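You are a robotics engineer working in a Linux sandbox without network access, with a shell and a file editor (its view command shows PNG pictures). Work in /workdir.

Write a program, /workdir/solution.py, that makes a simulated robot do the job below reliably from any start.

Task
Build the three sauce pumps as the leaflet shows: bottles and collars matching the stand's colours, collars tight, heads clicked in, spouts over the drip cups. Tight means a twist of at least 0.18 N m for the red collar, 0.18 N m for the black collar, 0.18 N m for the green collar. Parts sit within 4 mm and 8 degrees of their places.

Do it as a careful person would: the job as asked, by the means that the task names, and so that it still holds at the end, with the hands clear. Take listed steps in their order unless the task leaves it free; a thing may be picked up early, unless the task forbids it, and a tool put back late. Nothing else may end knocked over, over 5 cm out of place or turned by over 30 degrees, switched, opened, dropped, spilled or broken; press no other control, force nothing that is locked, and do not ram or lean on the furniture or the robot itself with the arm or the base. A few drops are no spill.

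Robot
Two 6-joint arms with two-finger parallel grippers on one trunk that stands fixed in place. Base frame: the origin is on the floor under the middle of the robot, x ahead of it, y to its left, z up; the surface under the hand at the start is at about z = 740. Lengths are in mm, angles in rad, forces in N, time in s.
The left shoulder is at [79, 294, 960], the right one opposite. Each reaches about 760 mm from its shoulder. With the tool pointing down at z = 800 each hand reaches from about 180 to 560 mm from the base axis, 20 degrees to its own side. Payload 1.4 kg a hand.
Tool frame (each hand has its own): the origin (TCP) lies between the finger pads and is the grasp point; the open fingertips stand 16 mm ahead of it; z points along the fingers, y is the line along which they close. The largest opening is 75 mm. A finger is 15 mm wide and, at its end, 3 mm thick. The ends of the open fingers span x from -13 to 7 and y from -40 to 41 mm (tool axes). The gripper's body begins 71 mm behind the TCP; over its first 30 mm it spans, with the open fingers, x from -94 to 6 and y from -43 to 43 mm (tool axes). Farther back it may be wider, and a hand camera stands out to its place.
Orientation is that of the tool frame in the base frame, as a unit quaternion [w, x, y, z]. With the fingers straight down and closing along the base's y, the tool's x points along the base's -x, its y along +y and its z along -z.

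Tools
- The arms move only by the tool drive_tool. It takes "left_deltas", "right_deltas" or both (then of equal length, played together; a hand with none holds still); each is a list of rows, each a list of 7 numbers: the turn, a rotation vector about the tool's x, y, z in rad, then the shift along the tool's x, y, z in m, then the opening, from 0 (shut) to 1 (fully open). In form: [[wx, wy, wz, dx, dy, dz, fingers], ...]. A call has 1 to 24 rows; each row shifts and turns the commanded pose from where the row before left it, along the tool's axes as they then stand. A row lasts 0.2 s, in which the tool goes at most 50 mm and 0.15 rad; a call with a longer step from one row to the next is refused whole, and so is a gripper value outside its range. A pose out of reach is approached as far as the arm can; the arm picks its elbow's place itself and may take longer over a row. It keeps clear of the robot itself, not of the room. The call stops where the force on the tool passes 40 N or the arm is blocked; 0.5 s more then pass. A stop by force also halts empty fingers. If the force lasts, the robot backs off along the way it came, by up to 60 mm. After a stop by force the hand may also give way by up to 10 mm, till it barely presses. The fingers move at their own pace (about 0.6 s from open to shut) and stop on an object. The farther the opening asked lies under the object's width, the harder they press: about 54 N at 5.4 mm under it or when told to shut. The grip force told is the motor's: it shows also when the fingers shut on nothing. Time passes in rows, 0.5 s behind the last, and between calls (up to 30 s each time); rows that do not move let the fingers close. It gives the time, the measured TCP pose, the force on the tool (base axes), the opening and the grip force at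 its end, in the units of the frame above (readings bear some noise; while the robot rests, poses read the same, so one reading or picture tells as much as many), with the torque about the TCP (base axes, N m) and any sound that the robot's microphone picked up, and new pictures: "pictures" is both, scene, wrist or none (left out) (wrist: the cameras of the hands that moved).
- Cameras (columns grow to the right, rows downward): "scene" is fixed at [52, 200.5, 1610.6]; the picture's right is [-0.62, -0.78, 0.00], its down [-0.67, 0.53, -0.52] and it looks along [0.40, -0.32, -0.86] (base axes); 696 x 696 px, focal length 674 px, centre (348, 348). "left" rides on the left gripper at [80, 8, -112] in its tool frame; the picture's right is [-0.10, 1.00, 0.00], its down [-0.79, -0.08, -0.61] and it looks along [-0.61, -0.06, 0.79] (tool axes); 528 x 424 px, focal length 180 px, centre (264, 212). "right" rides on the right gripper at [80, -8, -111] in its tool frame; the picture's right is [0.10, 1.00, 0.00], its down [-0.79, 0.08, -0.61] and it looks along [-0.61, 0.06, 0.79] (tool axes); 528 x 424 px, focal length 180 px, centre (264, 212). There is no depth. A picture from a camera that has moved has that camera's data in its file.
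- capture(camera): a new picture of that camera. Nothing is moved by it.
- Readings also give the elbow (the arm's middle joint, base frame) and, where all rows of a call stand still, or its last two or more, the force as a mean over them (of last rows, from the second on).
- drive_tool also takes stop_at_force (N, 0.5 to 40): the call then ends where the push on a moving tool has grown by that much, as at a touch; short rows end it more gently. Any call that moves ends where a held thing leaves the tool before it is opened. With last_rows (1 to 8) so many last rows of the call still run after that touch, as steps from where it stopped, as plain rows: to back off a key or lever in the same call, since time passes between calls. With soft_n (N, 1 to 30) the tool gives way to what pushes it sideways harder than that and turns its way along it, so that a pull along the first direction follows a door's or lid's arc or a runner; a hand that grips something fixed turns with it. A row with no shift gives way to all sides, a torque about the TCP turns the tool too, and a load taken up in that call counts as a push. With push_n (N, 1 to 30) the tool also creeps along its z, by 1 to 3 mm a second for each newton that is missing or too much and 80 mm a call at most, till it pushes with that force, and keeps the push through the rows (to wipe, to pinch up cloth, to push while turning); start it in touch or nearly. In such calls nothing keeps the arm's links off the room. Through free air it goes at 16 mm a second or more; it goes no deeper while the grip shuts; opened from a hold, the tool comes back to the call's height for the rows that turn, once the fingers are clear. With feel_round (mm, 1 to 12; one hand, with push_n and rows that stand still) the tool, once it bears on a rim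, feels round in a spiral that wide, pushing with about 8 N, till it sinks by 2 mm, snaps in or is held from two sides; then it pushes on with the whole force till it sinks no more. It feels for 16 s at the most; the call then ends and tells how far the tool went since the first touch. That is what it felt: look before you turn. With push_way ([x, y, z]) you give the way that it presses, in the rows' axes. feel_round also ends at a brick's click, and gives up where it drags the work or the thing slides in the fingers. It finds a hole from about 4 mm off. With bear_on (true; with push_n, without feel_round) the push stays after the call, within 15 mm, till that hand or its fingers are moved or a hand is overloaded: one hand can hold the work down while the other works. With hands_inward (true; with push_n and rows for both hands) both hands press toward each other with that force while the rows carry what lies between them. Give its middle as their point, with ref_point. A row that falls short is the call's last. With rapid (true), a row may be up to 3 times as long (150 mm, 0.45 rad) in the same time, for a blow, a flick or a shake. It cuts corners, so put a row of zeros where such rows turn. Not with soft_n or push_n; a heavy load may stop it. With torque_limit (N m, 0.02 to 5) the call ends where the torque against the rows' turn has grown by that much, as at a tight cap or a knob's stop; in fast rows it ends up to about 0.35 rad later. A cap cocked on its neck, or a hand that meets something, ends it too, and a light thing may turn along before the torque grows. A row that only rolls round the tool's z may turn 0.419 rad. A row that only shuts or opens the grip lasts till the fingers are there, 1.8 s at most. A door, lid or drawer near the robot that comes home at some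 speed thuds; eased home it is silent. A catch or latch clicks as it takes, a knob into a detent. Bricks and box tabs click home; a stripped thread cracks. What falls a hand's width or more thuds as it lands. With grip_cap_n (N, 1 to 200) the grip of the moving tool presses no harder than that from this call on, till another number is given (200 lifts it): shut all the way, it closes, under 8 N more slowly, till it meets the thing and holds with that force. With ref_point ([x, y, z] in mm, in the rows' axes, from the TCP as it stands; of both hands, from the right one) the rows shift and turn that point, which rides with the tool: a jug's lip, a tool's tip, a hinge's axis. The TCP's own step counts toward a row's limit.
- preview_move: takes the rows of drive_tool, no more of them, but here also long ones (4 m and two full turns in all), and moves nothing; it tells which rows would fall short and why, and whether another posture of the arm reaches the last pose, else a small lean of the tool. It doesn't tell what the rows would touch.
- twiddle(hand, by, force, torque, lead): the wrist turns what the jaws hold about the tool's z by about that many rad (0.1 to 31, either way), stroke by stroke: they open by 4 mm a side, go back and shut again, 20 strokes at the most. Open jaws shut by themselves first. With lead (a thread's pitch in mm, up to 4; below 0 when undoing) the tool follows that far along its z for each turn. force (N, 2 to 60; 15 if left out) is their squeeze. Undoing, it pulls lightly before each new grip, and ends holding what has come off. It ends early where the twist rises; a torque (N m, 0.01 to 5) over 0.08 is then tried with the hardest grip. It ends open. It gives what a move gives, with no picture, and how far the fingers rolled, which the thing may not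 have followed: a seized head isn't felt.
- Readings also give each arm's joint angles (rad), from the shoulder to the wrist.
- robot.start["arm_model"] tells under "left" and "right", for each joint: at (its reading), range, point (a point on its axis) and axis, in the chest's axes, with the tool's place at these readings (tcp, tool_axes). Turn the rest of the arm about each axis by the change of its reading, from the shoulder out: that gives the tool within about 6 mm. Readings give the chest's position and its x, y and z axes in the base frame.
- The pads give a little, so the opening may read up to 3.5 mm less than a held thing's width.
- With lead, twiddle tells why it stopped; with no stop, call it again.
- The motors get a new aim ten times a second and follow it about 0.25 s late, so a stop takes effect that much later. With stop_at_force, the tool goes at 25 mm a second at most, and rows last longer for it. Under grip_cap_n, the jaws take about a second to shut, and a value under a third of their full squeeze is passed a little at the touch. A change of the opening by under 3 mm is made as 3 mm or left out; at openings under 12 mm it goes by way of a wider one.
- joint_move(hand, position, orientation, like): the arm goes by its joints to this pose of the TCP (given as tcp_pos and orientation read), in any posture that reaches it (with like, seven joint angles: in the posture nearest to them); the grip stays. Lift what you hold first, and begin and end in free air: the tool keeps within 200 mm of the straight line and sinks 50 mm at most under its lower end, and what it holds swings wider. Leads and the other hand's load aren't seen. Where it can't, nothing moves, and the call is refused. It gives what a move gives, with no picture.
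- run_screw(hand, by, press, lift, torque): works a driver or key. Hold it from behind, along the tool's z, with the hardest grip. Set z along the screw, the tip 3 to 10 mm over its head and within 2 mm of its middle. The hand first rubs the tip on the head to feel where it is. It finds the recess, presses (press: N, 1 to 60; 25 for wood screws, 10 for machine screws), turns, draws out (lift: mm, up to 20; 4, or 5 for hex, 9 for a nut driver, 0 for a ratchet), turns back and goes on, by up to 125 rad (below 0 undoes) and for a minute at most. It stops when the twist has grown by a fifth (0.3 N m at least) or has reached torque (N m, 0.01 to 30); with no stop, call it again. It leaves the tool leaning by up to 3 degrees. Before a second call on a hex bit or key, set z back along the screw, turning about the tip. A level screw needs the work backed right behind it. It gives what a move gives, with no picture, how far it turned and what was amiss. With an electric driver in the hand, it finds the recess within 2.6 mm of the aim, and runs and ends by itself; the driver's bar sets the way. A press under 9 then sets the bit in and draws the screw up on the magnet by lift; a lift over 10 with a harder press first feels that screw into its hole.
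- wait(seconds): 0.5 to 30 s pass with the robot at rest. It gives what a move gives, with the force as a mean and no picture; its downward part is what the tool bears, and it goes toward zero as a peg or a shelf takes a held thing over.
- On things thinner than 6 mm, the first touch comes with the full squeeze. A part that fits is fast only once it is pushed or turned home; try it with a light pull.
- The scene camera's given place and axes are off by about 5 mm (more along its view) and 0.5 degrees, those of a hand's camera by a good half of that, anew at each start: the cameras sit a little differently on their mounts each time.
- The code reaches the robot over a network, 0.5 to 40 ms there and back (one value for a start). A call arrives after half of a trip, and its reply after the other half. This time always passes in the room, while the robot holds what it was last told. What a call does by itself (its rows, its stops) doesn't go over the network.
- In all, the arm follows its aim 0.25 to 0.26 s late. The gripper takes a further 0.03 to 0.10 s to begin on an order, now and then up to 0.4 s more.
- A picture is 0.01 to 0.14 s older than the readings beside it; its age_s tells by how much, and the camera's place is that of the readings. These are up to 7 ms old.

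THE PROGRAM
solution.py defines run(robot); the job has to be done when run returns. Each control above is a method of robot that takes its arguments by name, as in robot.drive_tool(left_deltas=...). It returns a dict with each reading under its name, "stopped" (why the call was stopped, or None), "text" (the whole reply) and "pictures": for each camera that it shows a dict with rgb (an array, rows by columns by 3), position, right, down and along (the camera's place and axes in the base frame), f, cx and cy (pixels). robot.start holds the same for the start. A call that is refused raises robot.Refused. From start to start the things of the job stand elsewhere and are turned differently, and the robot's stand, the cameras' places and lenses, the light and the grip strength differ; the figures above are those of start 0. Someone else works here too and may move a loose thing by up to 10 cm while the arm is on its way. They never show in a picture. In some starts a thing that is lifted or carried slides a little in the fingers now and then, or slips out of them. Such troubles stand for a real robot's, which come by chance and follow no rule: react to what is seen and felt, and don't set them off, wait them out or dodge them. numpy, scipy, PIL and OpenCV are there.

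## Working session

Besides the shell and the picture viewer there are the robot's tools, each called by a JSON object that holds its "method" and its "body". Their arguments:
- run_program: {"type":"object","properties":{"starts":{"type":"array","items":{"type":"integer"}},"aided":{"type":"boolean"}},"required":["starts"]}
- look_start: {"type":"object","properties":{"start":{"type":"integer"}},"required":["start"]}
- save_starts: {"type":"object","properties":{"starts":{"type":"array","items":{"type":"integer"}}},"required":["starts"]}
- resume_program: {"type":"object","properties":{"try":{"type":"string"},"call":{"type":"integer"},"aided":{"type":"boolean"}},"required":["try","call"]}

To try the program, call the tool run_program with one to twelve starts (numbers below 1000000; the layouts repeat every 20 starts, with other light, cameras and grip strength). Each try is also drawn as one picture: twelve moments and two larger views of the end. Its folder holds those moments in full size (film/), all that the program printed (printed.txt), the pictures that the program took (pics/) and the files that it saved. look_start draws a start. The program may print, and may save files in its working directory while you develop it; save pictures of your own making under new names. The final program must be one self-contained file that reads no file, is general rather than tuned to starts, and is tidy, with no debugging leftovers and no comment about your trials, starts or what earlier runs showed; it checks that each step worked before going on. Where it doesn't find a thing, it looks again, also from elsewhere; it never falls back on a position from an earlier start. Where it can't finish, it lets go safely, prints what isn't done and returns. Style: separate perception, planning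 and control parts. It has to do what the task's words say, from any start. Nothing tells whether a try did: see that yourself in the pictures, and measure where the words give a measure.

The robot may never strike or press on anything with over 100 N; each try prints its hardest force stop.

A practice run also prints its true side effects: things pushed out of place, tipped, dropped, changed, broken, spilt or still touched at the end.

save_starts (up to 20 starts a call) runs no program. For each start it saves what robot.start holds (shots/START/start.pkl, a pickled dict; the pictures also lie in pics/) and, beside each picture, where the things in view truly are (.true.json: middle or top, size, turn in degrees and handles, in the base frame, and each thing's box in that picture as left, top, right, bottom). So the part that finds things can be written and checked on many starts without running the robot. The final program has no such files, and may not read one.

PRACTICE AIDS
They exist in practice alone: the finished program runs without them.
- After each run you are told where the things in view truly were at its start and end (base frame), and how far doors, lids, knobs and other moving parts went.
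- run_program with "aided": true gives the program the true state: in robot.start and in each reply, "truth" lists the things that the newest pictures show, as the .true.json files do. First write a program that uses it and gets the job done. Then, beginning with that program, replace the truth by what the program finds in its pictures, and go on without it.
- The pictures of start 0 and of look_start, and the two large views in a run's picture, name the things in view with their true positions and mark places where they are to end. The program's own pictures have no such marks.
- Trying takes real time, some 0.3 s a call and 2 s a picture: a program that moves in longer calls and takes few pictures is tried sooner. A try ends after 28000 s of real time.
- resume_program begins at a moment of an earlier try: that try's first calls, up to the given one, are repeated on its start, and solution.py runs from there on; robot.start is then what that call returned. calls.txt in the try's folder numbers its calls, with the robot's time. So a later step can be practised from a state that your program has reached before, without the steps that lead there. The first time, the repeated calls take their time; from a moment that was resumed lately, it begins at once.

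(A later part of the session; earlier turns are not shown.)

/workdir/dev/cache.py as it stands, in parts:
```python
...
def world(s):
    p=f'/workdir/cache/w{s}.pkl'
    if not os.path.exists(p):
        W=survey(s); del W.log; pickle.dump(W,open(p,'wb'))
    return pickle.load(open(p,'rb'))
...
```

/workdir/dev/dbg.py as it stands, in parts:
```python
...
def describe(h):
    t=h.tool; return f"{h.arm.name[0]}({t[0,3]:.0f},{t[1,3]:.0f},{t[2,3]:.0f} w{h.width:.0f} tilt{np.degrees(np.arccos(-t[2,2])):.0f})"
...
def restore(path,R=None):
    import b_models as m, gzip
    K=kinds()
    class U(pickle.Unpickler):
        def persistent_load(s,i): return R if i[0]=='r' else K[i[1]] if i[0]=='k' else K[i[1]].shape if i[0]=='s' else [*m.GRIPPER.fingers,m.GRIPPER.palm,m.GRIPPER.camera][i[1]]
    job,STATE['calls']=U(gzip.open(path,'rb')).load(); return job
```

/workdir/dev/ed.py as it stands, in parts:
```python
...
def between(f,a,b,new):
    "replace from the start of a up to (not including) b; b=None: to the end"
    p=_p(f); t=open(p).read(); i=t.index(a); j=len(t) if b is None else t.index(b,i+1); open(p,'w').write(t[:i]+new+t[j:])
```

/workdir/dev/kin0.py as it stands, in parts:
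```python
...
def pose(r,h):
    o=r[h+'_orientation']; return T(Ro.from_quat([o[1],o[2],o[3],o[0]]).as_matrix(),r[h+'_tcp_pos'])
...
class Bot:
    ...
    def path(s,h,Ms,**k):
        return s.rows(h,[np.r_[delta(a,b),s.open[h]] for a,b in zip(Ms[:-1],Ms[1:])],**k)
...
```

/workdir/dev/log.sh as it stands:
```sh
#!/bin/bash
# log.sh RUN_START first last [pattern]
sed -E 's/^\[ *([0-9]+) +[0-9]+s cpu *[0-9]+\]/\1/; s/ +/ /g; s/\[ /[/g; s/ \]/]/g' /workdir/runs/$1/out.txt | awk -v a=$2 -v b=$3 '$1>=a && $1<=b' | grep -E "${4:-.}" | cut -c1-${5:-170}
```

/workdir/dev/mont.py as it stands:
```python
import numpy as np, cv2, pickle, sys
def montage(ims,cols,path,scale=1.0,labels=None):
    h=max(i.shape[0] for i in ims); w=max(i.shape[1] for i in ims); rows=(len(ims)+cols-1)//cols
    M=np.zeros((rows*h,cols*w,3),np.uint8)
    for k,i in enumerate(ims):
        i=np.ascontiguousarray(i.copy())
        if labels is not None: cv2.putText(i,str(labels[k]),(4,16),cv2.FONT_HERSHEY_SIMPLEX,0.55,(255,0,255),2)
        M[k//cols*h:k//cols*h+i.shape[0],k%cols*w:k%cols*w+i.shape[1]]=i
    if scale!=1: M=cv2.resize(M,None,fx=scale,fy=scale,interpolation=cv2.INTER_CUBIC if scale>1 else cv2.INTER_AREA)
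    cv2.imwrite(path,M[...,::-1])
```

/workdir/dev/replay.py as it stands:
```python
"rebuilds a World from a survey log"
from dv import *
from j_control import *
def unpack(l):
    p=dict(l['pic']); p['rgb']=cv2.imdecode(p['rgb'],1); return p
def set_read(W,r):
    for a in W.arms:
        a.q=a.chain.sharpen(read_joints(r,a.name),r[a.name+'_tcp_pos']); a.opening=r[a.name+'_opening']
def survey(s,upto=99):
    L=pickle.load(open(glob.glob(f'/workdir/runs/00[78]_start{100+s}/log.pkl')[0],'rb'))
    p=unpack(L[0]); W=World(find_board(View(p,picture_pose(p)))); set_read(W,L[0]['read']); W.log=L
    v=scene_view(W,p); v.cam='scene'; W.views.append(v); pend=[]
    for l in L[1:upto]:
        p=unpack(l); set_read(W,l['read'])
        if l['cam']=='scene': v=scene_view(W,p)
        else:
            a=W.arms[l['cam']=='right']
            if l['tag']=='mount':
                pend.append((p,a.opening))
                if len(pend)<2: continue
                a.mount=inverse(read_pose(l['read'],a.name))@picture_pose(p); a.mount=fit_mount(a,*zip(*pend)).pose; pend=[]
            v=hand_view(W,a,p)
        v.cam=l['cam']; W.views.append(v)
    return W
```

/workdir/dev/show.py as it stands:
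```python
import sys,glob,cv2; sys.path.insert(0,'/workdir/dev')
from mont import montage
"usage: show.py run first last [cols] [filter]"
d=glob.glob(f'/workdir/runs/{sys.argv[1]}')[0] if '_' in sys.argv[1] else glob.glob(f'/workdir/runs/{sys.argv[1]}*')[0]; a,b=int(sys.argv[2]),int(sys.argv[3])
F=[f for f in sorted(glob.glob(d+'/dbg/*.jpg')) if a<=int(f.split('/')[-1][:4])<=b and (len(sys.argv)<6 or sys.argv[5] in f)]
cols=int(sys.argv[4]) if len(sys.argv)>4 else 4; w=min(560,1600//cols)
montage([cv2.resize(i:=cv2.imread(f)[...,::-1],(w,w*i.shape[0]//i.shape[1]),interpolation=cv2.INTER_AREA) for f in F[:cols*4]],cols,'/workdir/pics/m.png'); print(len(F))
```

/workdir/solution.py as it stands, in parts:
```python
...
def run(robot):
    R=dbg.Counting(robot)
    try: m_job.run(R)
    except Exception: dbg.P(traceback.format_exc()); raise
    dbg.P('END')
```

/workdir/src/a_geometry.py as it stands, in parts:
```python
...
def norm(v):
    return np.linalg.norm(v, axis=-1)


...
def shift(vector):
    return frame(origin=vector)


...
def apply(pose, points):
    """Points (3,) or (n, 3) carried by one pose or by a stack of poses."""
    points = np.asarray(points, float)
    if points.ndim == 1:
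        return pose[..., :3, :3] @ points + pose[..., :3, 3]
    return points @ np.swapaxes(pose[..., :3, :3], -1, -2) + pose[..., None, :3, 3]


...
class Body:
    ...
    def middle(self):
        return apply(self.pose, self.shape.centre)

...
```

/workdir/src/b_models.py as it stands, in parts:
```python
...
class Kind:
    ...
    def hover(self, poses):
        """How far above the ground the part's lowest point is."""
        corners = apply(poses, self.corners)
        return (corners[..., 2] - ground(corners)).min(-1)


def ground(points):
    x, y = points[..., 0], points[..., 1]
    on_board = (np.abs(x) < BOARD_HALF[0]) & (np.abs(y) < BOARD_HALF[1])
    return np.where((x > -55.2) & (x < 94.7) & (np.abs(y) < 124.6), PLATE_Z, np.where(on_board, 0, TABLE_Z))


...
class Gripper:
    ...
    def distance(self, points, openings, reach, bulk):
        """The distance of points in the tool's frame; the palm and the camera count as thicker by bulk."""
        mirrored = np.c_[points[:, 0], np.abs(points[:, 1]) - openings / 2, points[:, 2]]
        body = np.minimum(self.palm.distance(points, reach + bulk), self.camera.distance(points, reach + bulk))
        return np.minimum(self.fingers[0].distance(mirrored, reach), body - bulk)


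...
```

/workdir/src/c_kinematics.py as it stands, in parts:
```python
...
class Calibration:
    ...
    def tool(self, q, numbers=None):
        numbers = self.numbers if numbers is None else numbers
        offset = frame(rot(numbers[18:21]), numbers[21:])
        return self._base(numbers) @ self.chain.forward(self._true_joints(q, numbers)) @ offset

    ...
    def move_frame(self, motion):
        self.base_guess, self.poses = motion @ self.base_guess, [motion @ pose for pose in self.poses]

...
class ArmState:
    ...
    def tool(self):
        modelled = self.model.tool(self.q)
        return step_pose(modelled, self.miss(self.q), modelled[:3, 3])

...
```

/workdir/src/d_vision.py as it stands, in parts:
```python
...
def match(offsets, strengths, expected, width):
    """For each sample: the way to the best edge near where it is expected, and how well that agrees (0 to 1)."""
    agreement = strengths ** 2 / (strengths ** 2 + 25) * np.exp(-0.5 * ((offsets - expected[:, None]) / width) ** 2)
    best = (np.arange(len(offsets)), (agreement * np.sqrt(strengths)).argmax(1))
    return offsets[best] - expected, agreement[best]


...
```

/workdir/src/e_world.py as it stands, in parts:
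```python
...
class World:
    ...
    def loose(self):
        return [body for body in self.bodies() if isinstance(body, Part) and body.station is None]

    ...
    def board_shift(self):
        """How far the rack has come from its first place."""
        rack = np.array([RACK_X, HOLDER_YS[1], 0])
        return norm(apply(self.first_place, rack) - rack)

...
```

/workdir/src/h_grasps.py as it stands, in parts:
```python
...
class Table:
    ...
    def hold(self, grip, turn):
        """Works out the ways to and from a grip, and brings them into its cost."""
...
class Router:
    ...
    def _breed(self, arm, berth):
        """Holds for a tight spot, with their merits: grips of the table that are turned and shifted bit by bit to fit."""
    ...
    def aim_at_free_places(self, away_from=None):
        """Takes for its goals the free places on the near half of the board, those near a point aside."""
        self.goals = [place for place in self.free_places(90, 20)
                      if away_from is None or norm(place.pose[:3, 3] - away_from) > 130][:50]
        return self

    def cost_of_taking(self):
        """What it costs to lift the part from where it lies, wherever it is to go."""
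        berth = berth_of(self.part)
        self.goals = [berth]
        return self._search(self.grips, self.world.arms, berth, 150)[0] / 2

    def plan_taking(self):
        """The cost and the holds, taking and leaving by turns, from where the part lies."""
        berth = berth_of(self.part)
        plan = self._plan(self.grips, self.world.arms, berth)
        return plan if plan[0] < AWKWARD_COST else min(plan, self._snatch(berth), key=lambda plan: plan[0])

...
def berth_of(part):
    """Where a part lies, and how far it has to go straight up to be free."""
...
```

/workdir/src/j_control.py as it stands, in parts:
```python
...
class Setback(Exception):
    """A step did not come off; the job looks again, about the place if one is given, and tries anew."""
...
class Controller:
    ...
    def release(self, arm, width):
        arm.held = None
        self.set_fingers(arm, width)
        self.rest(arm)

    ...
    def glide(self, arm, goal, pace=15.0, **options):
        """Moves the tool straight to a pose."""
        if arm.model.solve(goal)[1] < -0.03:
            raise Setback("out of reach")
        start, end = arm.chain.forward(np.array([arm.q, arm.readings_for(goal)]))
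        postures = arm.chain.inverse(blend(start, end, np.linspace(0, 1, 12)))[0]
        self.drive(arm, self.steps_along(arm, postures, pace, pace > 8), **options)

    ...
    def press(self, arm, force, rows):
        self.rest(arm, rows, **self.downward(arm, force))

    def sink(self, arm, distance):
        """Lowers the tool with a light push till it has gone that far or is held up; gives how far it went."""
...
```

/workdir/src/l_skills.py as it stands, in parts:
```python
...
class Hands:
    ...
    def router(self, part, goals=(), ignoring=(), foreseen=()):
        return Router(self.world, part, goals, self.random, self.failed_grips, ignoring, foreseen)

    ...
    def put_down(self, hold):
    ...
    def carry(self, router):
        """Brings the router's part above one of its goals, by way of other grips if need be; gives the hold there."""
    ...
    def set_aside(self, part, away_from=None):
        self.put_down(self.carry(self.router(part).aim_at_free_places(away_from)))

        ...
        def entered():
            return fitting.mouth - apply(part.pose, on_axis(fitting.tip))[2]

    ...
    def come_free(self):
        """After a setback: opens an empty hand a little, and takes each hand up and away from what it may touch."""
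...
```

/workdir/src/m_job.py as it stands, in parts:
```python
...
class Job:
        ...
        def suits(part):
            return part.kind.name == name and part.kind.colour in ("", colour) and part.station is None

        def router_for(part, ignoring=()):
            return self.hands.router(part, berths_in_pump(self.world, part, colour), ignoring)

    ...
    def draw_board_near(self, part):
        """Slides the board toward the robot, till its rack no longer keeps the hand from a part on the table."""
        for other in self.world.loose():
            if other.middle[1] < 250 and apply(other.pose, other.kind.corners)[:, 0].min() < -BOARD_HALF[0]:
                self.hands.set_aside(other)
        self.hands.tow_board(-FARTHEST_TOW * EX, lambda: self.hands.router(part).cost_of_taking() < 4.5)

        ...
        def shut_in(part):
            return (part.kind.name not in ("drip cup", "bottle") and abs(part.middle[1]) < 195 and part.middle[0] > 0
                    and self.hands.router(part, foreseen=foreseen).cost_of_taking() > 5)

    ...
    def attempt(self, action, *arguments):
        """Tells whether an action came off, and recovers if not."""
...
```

View /workdir/pics/m.png

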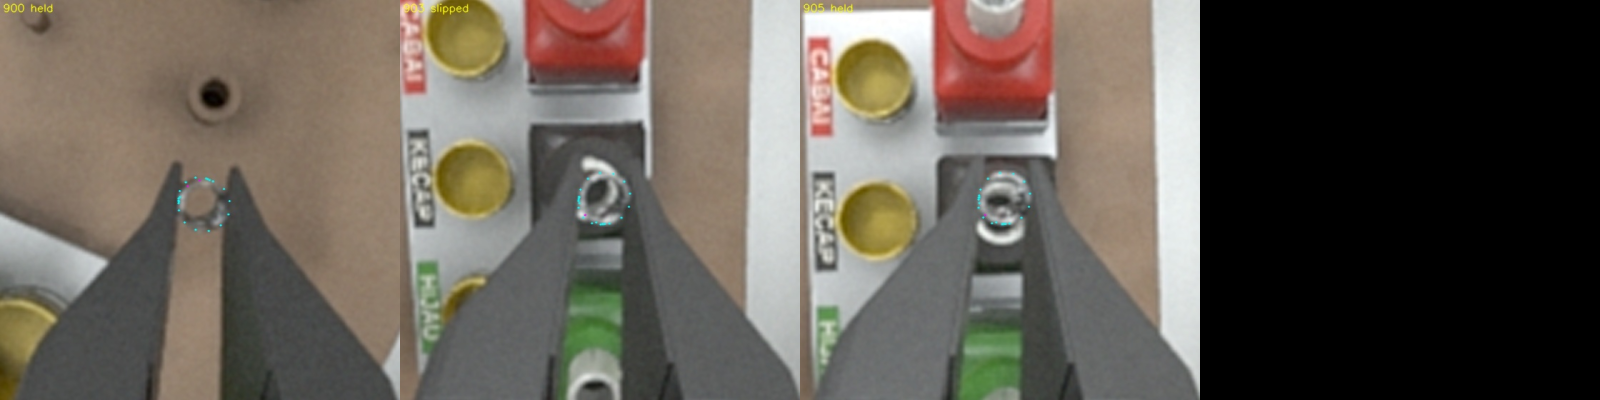

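```bash
cd /workdir; dev/e <<'E'
sub('f_track','slid = slipped.good and slipped.support > firm.support + max(0.07, 5.5 / slipped.count) and moved > 1','slid = slipped.good and slipped.support - firm.support > max(0.37 * slipped.support, 5.5 / slipped.count) and moved > 1')
E
dev/log.sh 040_start6 1270 1432 'PLAN|SETBACK|TASK|ENTERED|rim|depth|in hand|refit|spin|truth' 190 | head -60; echo; dev/log.sh 040_start9 835 950 'PLAN|SETBACK|TASK|ENTERED|depth|in hand|refit|spin|truth' 190 | head -40
```

```text
1273 TASK head green place
1273 PLAN take head [-117.03 -289.68 10.05] 3.69 r(-148,-268,25 w28 tilt26) r(52,-92,168 w28 tilt75)
1277 spin 39.45 39.58
1277 refit head [0.22 -0.01 0.16 0.04 0.23 -0.34] 70 0.86
1277 truth | true-est [-0.01 -2.55 0.29] tilt 90 (est 90) yaw -66.0 age 0
1280 refit head [-0.62 0.23 -0.8 0.87 -0.21 -0.57] 60 0.75
1284 in hand head [-0.65 -0.26 0.62 -0.47 0.28 -0.33]
1286 in hand head [-0.55 -1.91 0.43 0.14 -0.23 0.53]
1286 in hand head [0.08 0.06 0.24 -0.11 0.1 -0.08]
1286 PLAN leave head [-115.41 -288.8 52.6] 1000.0
1286 SETBACK no way for the head None
1286 TASK head green place
1286 PLAN leave head [-115.41 -288.8 52.6] 8.75 r(-64,293,25 w28 tilt26) r(-65,293,25 w28 tilt26) r(52,-92,168 w28 tilt75)
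1299 refit head [0.06 -0.15 1.19 -0.23 -0.17 0.68] 98 0.79
1299 PLAN take head [-46.66 326.01 10.57] 3.43 r(-63,292,26 w28 tilt26) r(52,-92,168 w28 tilt75)
1303 spin 57.35 57.21
1303 refit head [-0.03 0.01 0.03 -0.23 -0.17 0.16] 113 0.81
1303 truth | true-est [4.89 -1.84 -0.72] tilt 90 (est 90) yaw 33.0 age 0
1306 refit head [-1.2 -1.75 -1.08 -2.46 1.39 -0.83] 57 0.65
1310 in hand head [-0.31 -0.23 0.32 -0.49 0.92 -0.]
1312 PLAN leave head [-46.66 326.67 52.19] 1.41 r(51,-91,167 w28 tilt75)
1323 ENTERED 1.27 of 22.9 from [-0.03 -0.25 5.12] | true-est [-0.75 -3.17 4.51] tilt 5 (est 3) yaw -132.0 age 2
1324 on rim at [0.91 0.81 -1.29]
1334 ENTERED 1.57 of 22.9 from [-0.82 -1.2 1.56] | true-est [-0.69 -4.13 1.95] tilt 5 (est 1) yaw -133.0 age 1
1335 on rim at [-0.21 -0.01 -1.7]
1345 ENTERED 0.58 of 22.9 from [0.08 -2.37 3.57] | true-est [-0.4 -3.25 1.62] tilt 4 (est 2) yaw -132.0 age 1
1346 on rim at [0.83 -1.65 -0.93]
1357 ENTERED 1.91 of 22.9 from [-1.4 -1.55 3.65] | true-est [-1.25 -3.93 4.92] tilt 4 (est 3) yaw -132.0 age 2
1358 on rim at [-0.24 0.28 -2.27]
1369 ENTERED 2.14 of 22.9 from [-1.14 -1.83 3.55] | true-est [-0.7 -3.24 5.41] tilt 4 (est 2) yaw -132.0 age 2
1370 on rim at [-0.32 -0.33 -2.15]
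1380 ENTERED 2.02 of 22.9 from [-0.61 0.55 2.79] | true-est [-0.77 -4.11 4.41] tilt 4 (est 2) yaw -132.0 age 1
1381 on rim at [-0.17 1.91 -2.5]
1392 ENTERED 1.41 of 22.9 from [-1.71 -2.92 3.67] | true-est [-0.43 -3.2 3.4] tilt 4 (est 3) yaw -132.0 age 2
1393 on rim at [-0.08 -1.39 -1.37]
1404 ENTERED 2.77 of 22.9 from [-1.42 0.71 3.54] | true-est [-0.63 -4.26 5.76] tilt 4 (est 3) yaw -133.0 age 2
1405 on rim at [-0. 3.02 -2.71]
1415 ENTERED 1.45 of 22.9 from [-1.32 0.29 2.48] | true-est [-0.5 -3.67 2.64] tilt 4 (est 2) yaw -132.0 age 1
1416 on rim at [-1.3 1.61 -1.65]
1418 PLAN leave head [31.15 -59.69 189.59] 1.1 r(-34,234,25 w28 tilt26)
1431 refit head [-0.01 -0.13 1.57 0.47 3.08 0.29] 85 0.78
1431 SETBACK the head does not go in None
1432 TASK head green place
1432 PLAN take head [-2.35 259.38 10.18] 3.59 r(-31,235,25 w28 tilt26) r(52,-92,168 w28 tilt75)

838 refit spring [-1.67 0.59 -0. -0.26 -1.47 -1.6] 48 0.43
838 truth | true-est [-0.8 1.94 1.79] tilt 0 (est 2) yaw -55.0 age 0
841 refit spring [-1.34 -2.56 0.09 -0.37 0.03 -0.7] 27 0.34
845 in hand spring [-0.29 0.06 -0.05 -1. -0.21 -0.66]
847 PLAN leave spring [54.04 -387.81 49.16] 2.19 r(57,-79,163 w14 tilt10)
861 ENTERED 3.06 of 11.0 from [0.43 -0.82 4.45] | true-est [0.46 2.42 10.16] tilt 1 (est 1) yaw -29.0 age 2
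862 depth says 0.89
867 ENTERED 2.76 of 11.0 from [-1.06 0.61 2.73] | true-est [0.56 1.78 7.86] tilt 1 (est 1) yaw -29.0 age 2
875 ENTERED 3.27 of 11.0 from [-0.66 1.29 3.39] | true-est [0.96 2.77 9.37] tilt 1 (est 0) yaw -28.0 age 2
887 ENTERED 2.56 of 11.0 from [-0. 0.55 3.98] | true-est [1.73 2.76 8.66] tilt 1 (est 1) yaw -29.0 age 2
899 ENTERED 3.21 of 11.0 from [-0.37 1.04 3.16] | true-est [1.34 3.88 9.31] tilt 1 (est 1) yaw -28.0 age 2
909 ENTERED 2.29 of 11.0 from [-0.57 0.99 3.3] | true-est [1.3 3.11 7.39] tilt 1 (est 0) yaw -29.0 age 2
915 ENTERED 2.58 of 11.0 from [-1.1 0.92 4.28] | true-est [1.67 3.63 8.68] tilt 1 (est 0) yaw -29.0 age 2
927 ENTERED 2.66 of 11.0 from [-0.18 1.05 2.28] | true-est [0.79 3.63 6.76] tilt 1 (est 1) yaw -28.0 age 2
933 ENTERED 1.87 of 11.0 from [-0.12 1.55 4.18] | true-est [1.65 3.66 7.97] tilt 1 (est 0) yaw -28.0 age 2
936 PLAN leave spring [56.42 -82.21 179.51] 0.02 r(-117,80,36 w14 tilt10)
948 refit spring [-0. 0. -0. -2.01 2.04 -0.06] 37 0.67
948 SETBACK the spring does not go in None
949 TASK spring green place
949 PLAN take spring [-117.63 82.74 17.94] 1.85 r(-117,82,38 w14 tilt10) r(57,-81,160 w14 tilt10)
```

```bash
cd /workdir; cat > dev/stats.py <<'E'
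import glob,re,sys,collections
pat=sys.argv[1]
H=collections.defaultdict(list); S=collections.Counter()
for f in sorted(glob.glob('runs/*/out.txt')):
    if not re.match('runs/('+pat+')',f): continue
    n=0; kind=None
    for l in open(f):
        if 'TASK' in l: kind=l.split('TASK')[1].split()[0]; n=0
        elif 'ENTERED' in l: n+=1
        elif ' DOWN ' in l: H[kind].append(str(n))
        elif 'does not go in' in l: H[kind].append('X')
        if 'SETBACK' in l: S[re.sub(r'red |green |black |\[.*|None|[-\d.]+','',l.split('SETBACK')[1]).strip()[:60]]+=1
for k,v in H.items(): print(k,sorted(collections.Counter(v).items()))
for k,v in S.most_common(): print(v,k)
E
python dev/stats.py '036|040'; dev/log.sh 040_start6 1312 1324 . 200 | head -30
```

```text
drip [('1', 40), ('2', 1), ('4', 1), ('X', 2)]
bottle [('1', 38)]
tube [('1', 38)]
collar [('1', 30), ('2', 6), ('3', 1)]
spring [('1', 30), ('2', 2), ('3', 2), ('5', 1), ('9', 1), ('X', 2)]
head [('1', 28), ('3', 2), ('4', 2), ('5', 1), ('8', 1), ('X', 2)]
25 no way for the spring
12 no spring can be taken
8 no way for the collar
7 the fingers have missed the head
6 the head is not clicked in with its spout over the cup
6 no bottle can be taken
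4 no free way
3 the drip cup does not sit right
2 the drip cup does not go in
2 the head does not go in
2 the spring does not go in
1 the fingers have missed the tube
1 no way for the drip cup
1 no drip cup can be taken
1 stopped in row  (right hand): the force on the tool passed i
1 the way to the head is blocked
1 the collar is not where it was
1 the tube does not sit right
1 the spring does not sit right
1 the fingers have missed the spring
1 no way for the tube
1 the tube has left the hand
1 the head is not where it was
1 the collar does not sit right
1 no way for the head
1 the spring is not where it was
1 the bottle is not where it was
1 out of reach
1312 look r 57 0.76 [-0.09 -0.03 -0.06 0.26 -0.4 -0.59]
1312 slip? 37 0.52 39 0.5 1.49
1312 PLAN leave head [-46.66 326.67 52.19] 1.41 r(51,-91,167 w28 tilt75)
1315 look r 597 0.67 [0.05 -0.1 -0.19 0.38 -1. 0.98]
1315 slip? 44 0.46 43 0.47 1.34
1317 look r 559 0.67 [0.09 0.18 0.06 0.15 0.09 -0.58]
1317 steer [0.48 0.07 0.08] 65 0.52
1317 seated spring [0.22 -0.04 0.03] 12 0.55
1317 seated green bottle [-0.08 0.01 -0.04] 6 0.78
1317 seated green collar [-0.4 0.08 -0.02] 14 0.37
1317 seated tube [-0.03 0.01 0.07] 32 0.5
1319 steer [-0.17 -2.64 -1.68] 69 0.5
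1319 miss [0.09 3.91 3.19] [-0.04 -0.29]
1321 steer [-0.01 0.19 0.13] 68 0.56
1321 miss [-0.09 -0.24 0.12] [-0.39 0.12]
1322 sink 8 6.94 [-2.55 1.98 3.78]
1323 sink 4 0.01 [-2.27 0.97 5.32]
1323 ENTERED 1.27 of 22.9 from [-0.03 -0.25 5.12] | true-est [-0.75 -3.17 4.51] tilt 5 (est 3) yaw -132.0 age 2
1324 steer [0.22 -0.06 0.02] 69 0.63
1324 on rim at [0.91 0.81 -1.29]
1324 slip? 56 0.47 54 0.49 1.7
```

```bash
cd /workdir; dev/e <<'E'
sub('l_skills','range(9 if fitting.play < 1 else 5)','range(6)')
sub('l_skills','''            control.glide(arm, shift(20 * EZ) @ arm.tool)
            self.set_aside(part)''','''            self.failed_grips.append(hold.tool)
            control.glide(arm, shift(20 * EZ) @ arm.tool)
            self.set_aside(part)''')
E
ls runs/040_start3/cp | sort -n | tr '\n' ' '; cat > /tmp/d4.py <<'E'
import sys,time; sys.path[:0]=['/workdir/dev']
from plan import *
np.set_printoptions(precision=2,suppress=True,linewidth=200)
J=dbg.restore('/workdir/runs/040_start3/cp/52.pkl'); W=J.world
p=min((p for p in W.loose() if p.kind is TUBE),key=lambda p:norm(p.middle-(187,-100,0)))
print(p.pose); print([(str(q.kind),q.middle.round()) for q in W.loose() if norm(q.middle-p.middle)<130]); print(W.obstacles[0].pose)
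t=time.time(); R=J.hands.router(p).aim_at_free_places(); c,H=R.plan_taking(); print(c,[dbg.describe(x) for x in H],time.time()-t)
for a in W.arms:
    b=R._breed(a,berth_of(p)); print(a.name,[round(m,1) for m,h in b][:8])
R.bodies=[]; R.ridges=np.zeros((0,4))
for a in W.arms:
    b=R._breed(a,berth_of(p)); print(a.name,[(round(m,1),dbg.describe(h)) for m,h in b][:8])
E
python /tmp/d4.py; dev/log.sh 040_start3 1 120 'PLAN|SETBACK|TASK|EARLY|SEARCH|SURVEY' 200
```

```text
50.pkl 80.pkl 107.pkl 136.pkl 162.pkl 188.pkl 218.pkl 247.pkl 261.pkl 278.pkl 331.pkl 344.pkl 399.pkl 478.pkl 513.pkl 594.pkl 627.pkl 660.pkl 727.pkl 753.pkl 771.pkl 803.pkl 50 SURVEY leaflet [213.16 23.25 -9.5] missing
50 EARLY tube [187.02 -100.55 2.33]
50 PLAN take tube [187.02 -100.55 2.33] 1000.0
50 SETBACK no way for the tube None
50 TASK drip cup green place
50 PLAN take drip cup [-181.58 36.37 -0.2] 0.31 r(-181,36,16 w45 tilt16) r(-12,-79,33 w45 tilt20)
63 PLAN leave drip cup [-180.68 39. 42.55] 0.11 r(-11,-79,33 w44 tilt20)
80 TASK drip cup black place
80 PLAN take drip cup [-142.72 118.93 9.9] 0.7 r(-142,118,22 w45 tilt30) r(-12,0,30 w45 tilt30)
94 PLAN leave drip cup [-143.35 118.78 51.94] 0.51 r(-12,1,29 w44 tilt30)
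107 TASK drip cup red place
107 PLAN take drip cup [-1.02 162.86 10.18] 0.49 l(-1,163,22 w45 tilt20) l(-11,80,30 w45 tilt20)Traceback (most recent call last):
  File "/tmp/d4.py", line 4, in <module>
    J=dbg.restore('/workdir/runs/040_start3/cp/52.pkl'); W=J.world
  File "/workdir/dev/dbg.py", line 66, in restore
    job,STATE['calls']=U(gzip.open(path,'rb')).load(); return job
                         ~~~~~~~~~^^^^^^^^^^^
    binary_file = GzipFile(filename, gz_mode, compresslevel)
    fileobj = self.myfileobj = builtins.open(filename, mode or 'rb')
                               ~~~~~~~~~~~~~^^^^^^^^^^^^^^^^^^^^^^^^
FileNotFoundError: [Errno 2] No such file or directory: '/workdir/runs/040_start3/cp/52.pkl'
```

{"method": "look_start", "body": {"start": 3}}

```text
time: 0.0
left_tcp_pos: [262.5, 294.3, 1012.3]
left_orientation: [-0.001, 0.0, 1.0, -0.002]
left_wrist_force: [-1.1, -0.5, -0.8]
left_wrist_torque: [0.04, -0.01, -0.03]
left_opening: 75.0
left_grasp_force: 0.1
left_joint angles: [0.021, -0.089, 0.0, 1.782, 1.45, 1.567, 0.021]
left_elbow: [57.0, 299.9, 1223.1]
right_tcp_pos: [305.7, -385.1, 969.4]
right_orientation: [0.0, 0.002, 1.0, -0.005]
right_wrist_force: [0.0, 0.3, -1.0]
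right_wrist_torque: [-0.02, -0.01, -0.01]
right_opening: 75.0
right_grasp_force: 0.1
right_joint angles: [-0.281, 0.112, 0.0, 1.749, 1.278, 1.581, -0.278]
right_elbow: [107.0, -314.1, 1222.1]
chest position: [0.0, -0.0, 960.2]
chest axes: [[1.0, 0.0004, 0.0], [-0.0004, 1.0, 0.0], [0.0, 0.0, 1.0]]
pictures: runs/041_start3/pics/000_scene.png, runs/041_start3/pics/000_right.png, runs/041_start3/pics/000_left.png
```

```bash
cd /workdir; sed -i 's/52.pkl/50.pkl/' /tmp/d4.py; python /tmp/d4.py
```

```text
[[ -0.22   0.97   0.12 179.89]
 [ -0.15   0.09  -0.98 -41.73]
 [ -0.96  -0.23   0.13  -5.2 ]
 [  0.     0.     0.     1.  ]]
[('tube', array([ 187., -101.,    2.]))]
[[  1.     0.06   0.   213.16]
 [ -0.06   1.    -0.    23.25]
 [ -0.    -0.     1.    -9.5 ]
 [  0.     0.     0.     1.  ]]
1000.0 [] 3.3727550506591797
left []
right [np.float64(-0.3), np.float64(-0.5), np.float64(-0.5), np.float64(-0.7), np.float64(-0.9), np.float64(-1.3), np.float64(-1.9), np.float64(-2.3)]
left []
right [(np.float64(4.6), 'r(184,-157,18 w21 tilt46)'), (np.float64(4.6), 'r(186,-156,18 w21 tilt43)'), (np.float64(4.6), 'r(184,-155,18 w21 tilt48)'), (np.float64(4.5), 'r(185,-156,19 w21 tilt44)'), (np.float64(4.5), 'r(185,-158,18 w21 tilt47)'), (np.float64(4.5), 'r(184,-155,18 w21 tilt47)'), (np.float64(4.5), 'r(185,-154,18 w21 tilt45)'), (np.float64(4.5), 'r(185,-156,19 w21 tilt44)')]
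```

View /workdir/runs/041_start3/pics/000_scene.png

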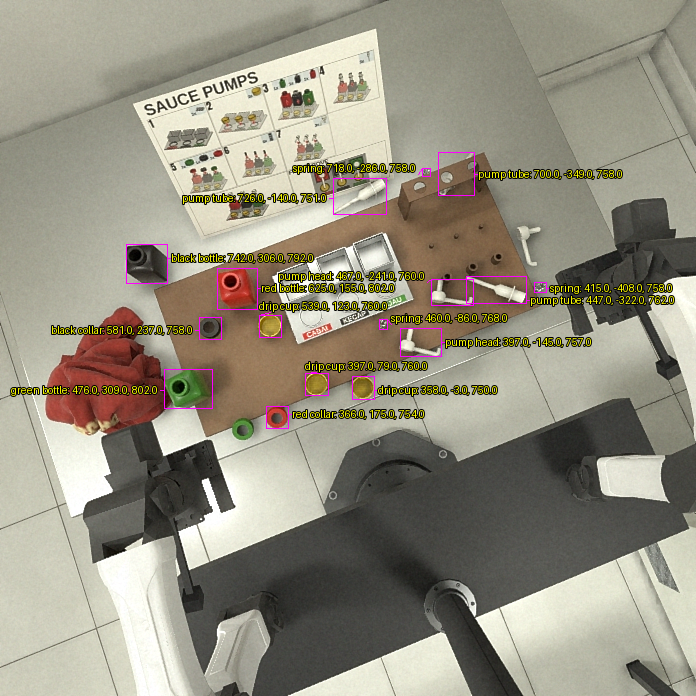

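```bash
cd /workdir; cat > /tmp/d4.py <<'E'
import sys,time; sys.path[:0]=['/workdir/dev']
from plan import *
np.set_printoptions(precision=2,suppress=True,linewidth=200)
def tow(W,d):
    back=shift(d*EX)
    for body in W.obstacles+[p for p in W.loose() if ground(p.middle)<0 and p.middle[0]>0]: body.pose=back@body.pose
    for arm in W.arms: arm.model.move_frame(back)
for cp in (50,331):
    J=dbg.restore(f'/workdir/runs/040_start3/cp/{cp}.pkl'); W=J.world
    p=min((p for p in W.loose() if p.kind is TUBE),key=lambda p:norm(p.middle-(187,-100,0)))
    for d in (20,20,30,40):
        tow(W,d); t=time.time(); c0=J.hands.router(p).cost_of_taking(); R=J.hands.router(p).aim_at_free_places(); c,H=R.plan_taking(); print(cp,p.middle,c0,c,[dbg.describe(x) for x in H],time.time()-t)
E
python /tmp/d4.py
```

```text
50 [ 207.02 -100.55    2.33] 500.0 17.521718025288155 ['r(196,-87,10 w8 tilt51)'] 4.049623012542725
50 [ 227.02 -100.55    2.33] 500.0 16.017775999032843 ['r(218,-93,11 w8 tilt44)'] 4.110972166061401
50 [ 257.02 -100.55    2.33] 3.793288458531643 4.982440589376273 ['r(255,-156,18 w21 tilt47)', 'r(-136,-25,31 w21 tilt7)'] 2.7424516677856445
50 [ 297.02 -100.55    2.33] 2.3222752327874563 3.0946147088967617 ['r(296,-156,17 w21 tilt47)', 'r(-113,-10,29 w21 tilt7)'] 2.4383816719055176
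331 [ 207.01 -100.58    1.83] 500.0 1000.0 [] 3.273940086364746
331 [ 227.01 -100.58    1.83] 500.0 167.94713098232646 ['r(218,-94,10 w8 tilt44)'] 3.3237152099609375
331 [ 257.01 -100.58    1.83] 500.0 13.528480631156889 ['r(255,-153,18 w21 tilt43)'] 5.01182222366333
331 [ 297.01 -100.58    1.83] 2.845834868365298 3.4279127326018584 ['r(296,-152,16 w21 tilt46)', 'r(-112,96,29 w21 tilt3)'] 3.7674930095672607
```

```bash
cd /workdir; dev/e <<'E'
between('m_job','''        parts, plans = sorted(filter(suits''','    def draw_board_near','''        parts = sorted(filter(suits, self.world.parts), key=lambda part: part.middle[0] - 3 * part.middle[2])
        if not parts:
            raise Setback(f"no {name} is to be seen")
        return self.easiest(parts, router_for, self.setbacks[name, colour])

    def easiest(self, parts, router_for, setbacks):
        """The router for one of these parts. If all are hard to get at, what is in the way of one is moved first."""
        plans = []
        for router in map(router_for, parts):
            plans.append((router.plan_taking()[0], router))
            if plans[-1][0] < REGRASP_COST:
                break
        cost, router = min(plans, key=lambda plan: plan[0])
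        if cost < AWKWARD_COST + 12 - 4 * setbacks:
            return router
        for part, other in itertools.product(parts, self.world.loose()):
            if other is not part and other.distance(apply(part.pose, part.skin), 70).min() < 70:
                if router_for(part, [other]).plan_taking()[0] < min(cost - 4, AWKWARD_COST + 4):
                    self.hands.set_aside(other, part.middle)
                    return router_for(part)
        for part in filter(lies_behind_rack, parts):
            if self.world.board_shift() < FARTHEST_TOW - 20:
                self.draw_board_near(part)
                return router_for(part)
        if cost < NO_WAY:
            return router
        raise Setback(f"no {parts[0].kind} can be taken", parts[0].middle)

''')
between('m_job','''        for _ in range(3):
            parts = sorted(self.world.loose()''','    def do(self','''        def router_for(part, ignoring=()):
            return self.hands.router(part, ignoring=ignoring).aim_at_free_places()

        def fetch(part, setbacks):
            self.hands.put_down(self.hands.carry(self.easiest([part], router_for, setbacks)))

        for setbacks in range(3):
            parts = sorted(self.world.loose(), key=lambda part: part.middle[0])
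            if all([self.attempt(self.empty_hands) and self.attempt(fetch, part, setbacks)
                    for part in parts if part in self.world.parts and shut_in(part)]):
                break

    def empty_hands(self):
        for arm in self.world.arms:
            if arm.held:
                self.hands.set_aside(arm.held)

''')
sub('m_job','''            if suits(part) and self.setbacks[name, colour] % 2:
                return router_for(part)
            self.hands.set_aside(part)
''','''            if suits(part) and self.setbacks[name, colour] % 2:
                return router_for(part)
        self.empty_hands()
''')
between('m_job','''        for arm in self.world.arms:
            for _ in range(3):
                try:''','    def run(self)','''        if not any(self.attempt(self.empty_hands) for _ in range(3)):
            for arm in self.world.arms:
                if arm.held:
                    self.attempt(self.hands.lower_and_let_go, arm)
        for arm in self.world.arms:
            any(self.attempt(self.control.park, arm) for _ in range(3))

''')
sub('l_skills','''    def _sight(self''','''    def lower_and_let_go(self, arm):
        self.control.sink(arm, arm.tool[2, 3] - TABLE_Z)
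        self.control.press(arm, 1, 2)
        self.control.release(arm, arm.opening + 2 * FINGER_ROOM)
        self.come_free()

    def _sight(self''')
E
dev/log.sh 040_start15 295 360 'PLAN|SETBACK|TASK|ENTERED|DOWN|sits|found|refit|truth|SEARCH' 200; python dev/show.py 040_start15 310 340 5
```

```text
297 DOWN 92.12 of 93.0
303 sits? tube [-0.26 -0.29 0.] -24.52 78 0.57 free 0.62 [0.9 0.7 -0. -1.26 1.64 -0.04] | true-est [-1.44 0.28 -0.22] tilt 0 (est 0) yaw 53.0 age 0
303 TASK tube black place
303 PLAN take tube [124.51 -310.09 67.39] 1.57 r(124,-311,122 w21 tilt40) r(55,1,132 w21 tilt40)
308 refit tube [0.21 0.07 0. 0.39 -0.19 2.94] 51 0.89
308 truth | true-est [0.11 0.28 -4.32] tilt 0 (est 0) yaw -90.0 age 0
311 refit tube [-0.07 0.04 0. 0.27 0.19 1.18] 49 0.8
317 PLAN leave tube [123.28 -309.48 176.96] 1.13 r(55,1,130 w21 tilt41)
320 PLAN leave tube [67.59 -8.94 186.11] 1.76 r(54,2,143 w21 tilt27)
322 PLAN leave tube [47.69 10.74 183.84] 1.3 r(55,1,130 w21 tilt40)
324 PLAN leave tube [63.45 -9.28 183.36] 1.73 r(56,-2,143 w21 tilt28)
332 ENTERED 16.11 of 81.0 from [0.04 -0.43 5.53] | true-est [-0.58 -14.64 14.89] tilt 12 (est 1) yaw -53.0 age 1
333 DOWN 18.96 of 81.0
339 sits? tube [0. 0. 0.] -95.84 80 0.15 free 0.2 [-1.02 -1.59 0. 3.45 -1.78 -0.95] | true-est [8.76 39.87 47.78] tilt 165 (est 0) yaw 64.0 age 0
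343 sits? tube [0. 0. 0.] -95.98 133 0.13 free 0.14 [-0.07 -0.05 0. 0.07 -0.19 -0.1] | true-est [8.75 39.67 47.78] tilt 165 (est 0) yaw 64.0 age 0
343 SETBACK the tube does not sit right [55.25 0.33 78.22]
356 refit tube [0.01 -0.03 -0. -0.21 0.09 -1.41] 198 0.2
356 refit spring [0.07 0. 0.33 1.47 -0.62 -6.89] 76 0.58
356 SEARCHED [55.25 0.33 78.22] missing tube tube
356 TASK tube black place
9
```

View /workdir/pics/m.png

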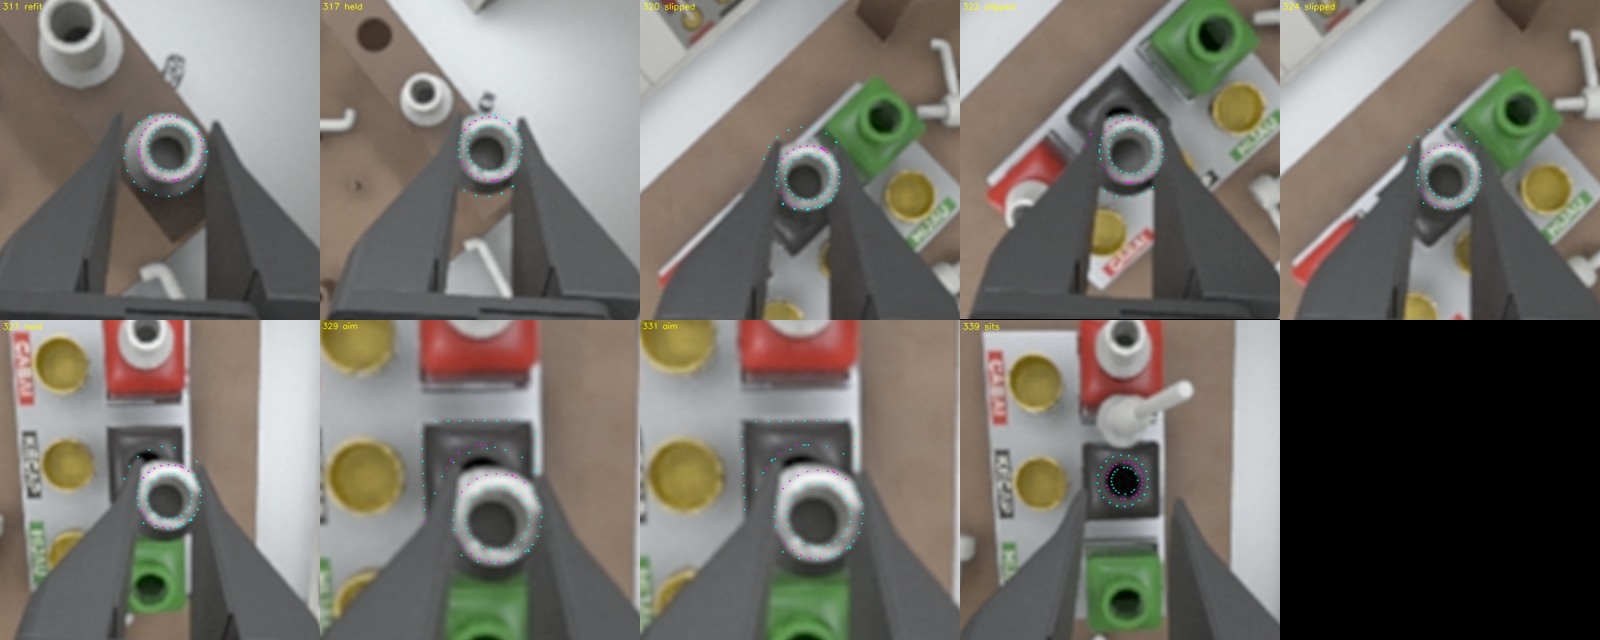

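```bash
cd /workdir; python - <<'E'
import glob,re,collections
H=collections.defaultdict(list)
for f in sorted(glob.glob('runs/0[34]*/out.txt')):
    if not re.match(r'runs/0(36|4)',f): continue
    for l in open(f):
        if 'TASK' in l: kind=l.split('TASK')[1].split()[0]
        if ' DOWN ' in l: a,_,b=l.split('DOWN')[1].split(); H[kind].append(round(float(b)-float(a),1))
for k,v in H.items(): print(k,sorted(v)[:3],sorted(v)[-8:])
E
grep -h "SURVEY" runs/040*/out.txt | cut -c1-120; dev/log.sh 040_start15 1 80 'found|SURVEY' 170;  dev/log.sh 040_start15 356 420 'found|SEARCH|struck' 170
```

```text
drip [-1.8, -1.7, -1.7] [1.0, 1.1, 1.1, 1.2, 1.4, 1.9, 2.0, 2.4]
bottle [-2.6, -1.8, -1.8] [-0.1, 0.3, 0.6, 0.7, 0.7, 1.8, 4.2, 29.2]
tube [-10.7, -10.5, -2.4] [2.4, 2.6, 3.0, 3.4, 3.6, 3.9, 5.4, 62.0]
collar [-2.5, -2.5, -2.4] [-0.8, -0.7, -0.7, -0.6, -0.3, 0.2, 2.3, 5.0]
spring [-5.6, -5.2, -5.2] [-2.1, -1.9, -1.8, -1.7, -1.7, -1.5, 0.1, 1.9]
head [-3.6, -3.3, -3.3] [-1.1, -1.0, -0.7, -0.5, -0.4, -0.4, 0.1, 1.0]
[  49    78s cpu  38] SURVEY leaflet [220.95  80.02  -9.35] missing spring
[  60   135s cpu  43] SURVEY missing
[  51    86s cpu  34] SURVEY leaflet [217.73 -90.83  -9.46] missing
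[  51    84s cpu  38] SURVEY leaflet [217.47  12.92  -9.51] missing tube spring
[  62   131s cpu  49] SURVEY missing tube spring
[  50    77s cpu  33] SURVEY leaflet [213.16  23.25  -9.5 ] missing
[  49    83s cpu  38] SURVEY leaflet [212.61 -44.2   -9.52] missing
[  51    86s cpu  32] SURVEY leaflet [234.48 -88.6   -9.49] missing
[  52    85s cpu  37] SURVEY leaflet [193.95   0.04  -9.46] missing
[  52    85s cpu  35] SURVEY leaflet [193.76  -0.19  -9.26] missing
51 found green bottle [198.33 340.8 42.12] up 1.0 [15.36 4.83] | true-est [-0.33 0.2 -0.12] tilt 0 (est 0) yaw 170.0 age 0
51 found red bottle [107.94 295.29 52.71] up 1.0 [21.6 6.52] | true-est [0.06 0.71 -0.71] tilt 0 (est 0) yaw 59.0 age 0
51 found black bottle [-15.92 238.86 51.9] up 1.0 [18.09 5.49] | true-est [-0.08 0.14 0.1] tilt 0 (est 0) yaw 28.0 age 0
51 found drip cup [-181.04 205.9 0.35] up 1.0 [21.81 7.03] | true-est [0.04 0.1 -0.35] tilt 0 (est 0) yaw 15.0 age 0
51 found drip cup [-182.9 16.17 -0.71] up 1.0 [16.51 6.34] | true-est [-0.1 0.83 0.71] tilt 0 (est 0) yaw -129.0 age 0
51 found drip cup [-99.01 155.89 10.] up 1.0 [21.76 7.65] | true-est [0.01 0.11 0.] tilt 0 (est 0) yaw -26.0 age 0
51 found red collar [-140.14 280.82 8.74] up 1.0 [21.09 7.4] | true-est [0.14 0.18 -0.74] tilt 0 (est 0) yaw 37.0 age 0
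51 found black collar [22.81 340.51 8.61] up 1.0 [17.5 5.24] | true-est [0.19 0.49 -0.61] tilt 0 (est 0) yaw -60.0 age 0
51 found green collar [-60.24 325.71 8.81] up 1.0 [21.64 7.75] 
51 found head [-117.69 -59.32 10.16] up -0.0 [23.05 7.65] | true-est [-0.31 0.32 -0.16] tilt 90 (est 90) yaw 170.0 age 0
51 found tube [-93.65 -136.56 12.39] up 0.13 [21.8 6.96] | true-est [-0.35 -0.44 -0.39] tilt 82 (est 82) yaw 112.0 age 0
51 found head [43.96 -176. 10.62] up 0.0 [21.06 7.36] | true-est [1.04 -0. -0.62] tilt 90 (est 90) yaw -38.0 age 0
51 found head [65.5 -394.75 2.21] up 0.4 [13.8 5.37] | true-est [-20.5 218.75 7.79] tilt 90 (est 66) yaw -38.0 age 0
51 found tube [124.51 -310.09 67.39] up 1.0 [9.64 5.3] | true-est [0.49 0.09 -1.39] tilt 0 (est 0) yaw -90.0 age 0
51 found spring [-77.61 -346.48 17.96] up 1.0 [20.36 5.33] | true-est [-0.39 0.48 0.04] tilt 0 (est 0) yaw 73.0 age 0
51 found spring [-55.03 -216.24 18.07] up 1.0 [18.01 4.77] | true-est [0.03 0.24 -0.07] tilt 0 (est 0) yaw 54.0 age 0
51 SURVEY leaflet [217.47 12.92 -9.51] missing tube spring
62 SURVEY missing tube spring
356 struck out tube [55.25 0.33 78.22]
356 SEARCHED [55.25 0.33 78.22] missing tube tube
394 found tube [64.04 39.28 125.74] up -0.96 [15. 6.12] | true-est [-0.04 0.72 0.26] tilt 165 (est 164) yaw 64.0 age 0
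394 found tube [125.2 -255.29 66.65] up 1.0 [10.31 5.58] | true-est [-0.2 0.29 -0.65] tilt 0 (est 0) yaw -90.0 age 0
394 SEARCHED None missing
```

```bash
cd /workdir; dev/e <<'E'
sub('l_skills','''            if entered() > min(6.5, depth - 5):
                break
''','''            past_rim = entered() > 6.5
            if past_rim:
                control.sink(arm, depth + 3 - entered())
            if entered() > depth - max(5, depth / 4):
                break
''')
sub('l_skills','if attempt == 0 and part.kind is not HEAD:','if attempt == 0 and not past_rim and part.kind is not HEAD:')
sub('l_skills','''        if entered() > 6.5:
            control.sink(arm, depth + 3 - entered())
        P('  DOWN''','''        P('  DOWN''')
sub('f_detect','''    hover = kind.hover(pose)
    return shift''','''    hover = kind.hover(pose)
    if kind is TUBE and pose[2, 2] > 0.9 and norm(IN_RACK - pose[:3, 3]).min() < 9:
        return shift((IN_RACK[0, 2] - pose[2, 3]) * EZ) @ pose
    return shift''')
sub('b_models','''SPRING_TOP = TUBE_TOP + 12
''','''SPRING_TOP = TUBE_TOP + 12
IN_RACK = np.array([(RACK_X, y, RACK_TOP - FLANGE_Z) for y in HOLDER_YS])
''')
E
cat dev/cache.py dev/det.py; ls runs/040_start15/pics | head -5; ls runs/040_start15/pics | wc -l; ls cache | head -50 | tr '\n' ' '
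```

```text
from replay import *
os.makedirs('/workdir/cache',exist_ok=True)
def world(s):
    p=f'/workdir/cache/w{s}.pkl'
    if not os.path.exists(p):
        W=survey(s); del W.log; pickle.dump(W,open(p,'wb'))
    return pickle.load(open(p,'rb'))
def ortho(views,z=5,res=1.0,box=(-230,260,-470,450),best=3):
    x,y=np.meshgrid(np.arange(box[1],box[0],-res),np.arange(box[3],box[2],-res),indexing='ij'); P=np.stack([x,y,0*x+z],-1)
    ims,ws=[],[]
    for v in views:
        uv,d=v.project(P); m=sample(v.covered(v.robot,4).astype(np.uint8),uv,cv2.INTER_NEAREST)
        w=v.inside(uv,d)*(m==0)*v.focal/np.maximum(d,1)*unit(v.eye-P)[...,2]**3
        ims.append(sample(v.balanced(),uv,cv2.INTER_CUBIC)); ws.append(w)
    ws=np.array(ws)**4+1e-12; return np.clip((np.array(ims)*ws[...,None]).sum(0)/ws.sum(0)[...,None],0,255).astype(np.uint8)
from cache import *
LOW,HIGH=(-232,-470,-9),(262,450,135)
def run(s):
    W=world(s); W.obstacles=[find_leaflet(W.views)]; T=truth(s); out=[]; t0=time.time()
    for wanted in [[BOTTLES[c]] for c in('green','red','black')]+[[CUP]*3]+[[COLLARS[c]] for c in COLOURS]+[[TUBE]*3+[HEAD]*3,[SPRING]*3]:
        W.rejected=[]
        if wanted[0]==CUP: W.obstacles+=find_heaps(W,W.views,(-260,-560,-6),(330,660,230)); out.append(f'{s:2d} heaps '+str([(len(b.shape.solids),b.shape.corners.min(0).round(),b.shape.corners.max(0).round()) for b in W.obstacles[1:]]).replace('array',''))
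        t=time.time(); F=find_parts(W,W.views[1:],wanted,LOW,HIGH); t=time.time()-t
        if len(F)<len(wanted): out.append(f'{s:2d} MISSING {len(wanted)-len(F)} of {wanted[0]}; rejected '+'; '.join(f'{p.kind} {p.middle.round(0)} {p.debug[0]:.2f} {p.debug[1]:.2f}' for p in W.rejected[:3]))
        for p in F:
            c=[x for x in T if p.kind.name.split()[-1] in x['name'] and p.kind.colour in x['name']]
            x=min(c,key=lambda x:norm(x['centre']-p.middle)) if c else None
            tilt=np.degrees(angle_between(p.pose[:3,2],EZ)); err=norm(x['centre']-p.middle) if x else 99
            if p.kind==SPRING: tilt=min(tilt,180-tilt)
            if (err<2.5 and abs(tilt-x['tilt'])<5) or (err>40 and p.debug[0]>1.6 and (len(c)<3 and p.kind.colour=='' or not c)): continue
            out.append(f"{s:2d} {str(p.kind):13s} {p.middle.round(0)} tilt {tilt:4.0f} | err {err:5.1f} tilt {x['tilt'] if x else -1:3d} of {len(c)} | merit {p.debug[0]:.2f} sup {p.debug[1]:.2f} n {p.debug[2]} {np.array(p.debug[3])} t {t:.1f}")
    pickle.dump([(str(p.kind),p.pose) for p in W.parts]+[('obstacles',W.obstacles)],open(f'cache/p{s}.pkl','wb'))
    return '\n'.join(out+[f'{s:2d} time {time.time()-t0:.0f}'])
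if __name__=='__main__':
    from multiprocessing import Pool
    with Pool(2) as P:
        for o in P.imap(run,[int(a) for a in sys.argv[1:]] or range(20)): print(o,flush=True)
000_left.json
000_left.png
000_right.json
000_right.png
000_scene.json
834
body.pkl p0.pkl p1.pkl p10.pkl p11.pkl p12.pkl p13.pkl p14.pkl p15.pkl p16.pkl p17.pkl p18.pkl p19.pkl p2.pkl p3.pkl p4.pkl p5.pkl p6.pkl p7.pkl p8.pkl p9.pkl plan.txt w0.pkl w1.pkl w10.pkl w11.pkl w12.pkl w13.pkl w14.pkl w15.pkl w16.pkl w17.pkl w18.pkl w19.pkl w2.pkl w3.pkl w4.pkl w5.pkl w6.pkl w7.pkl w8.pkl w9.pkl 
```

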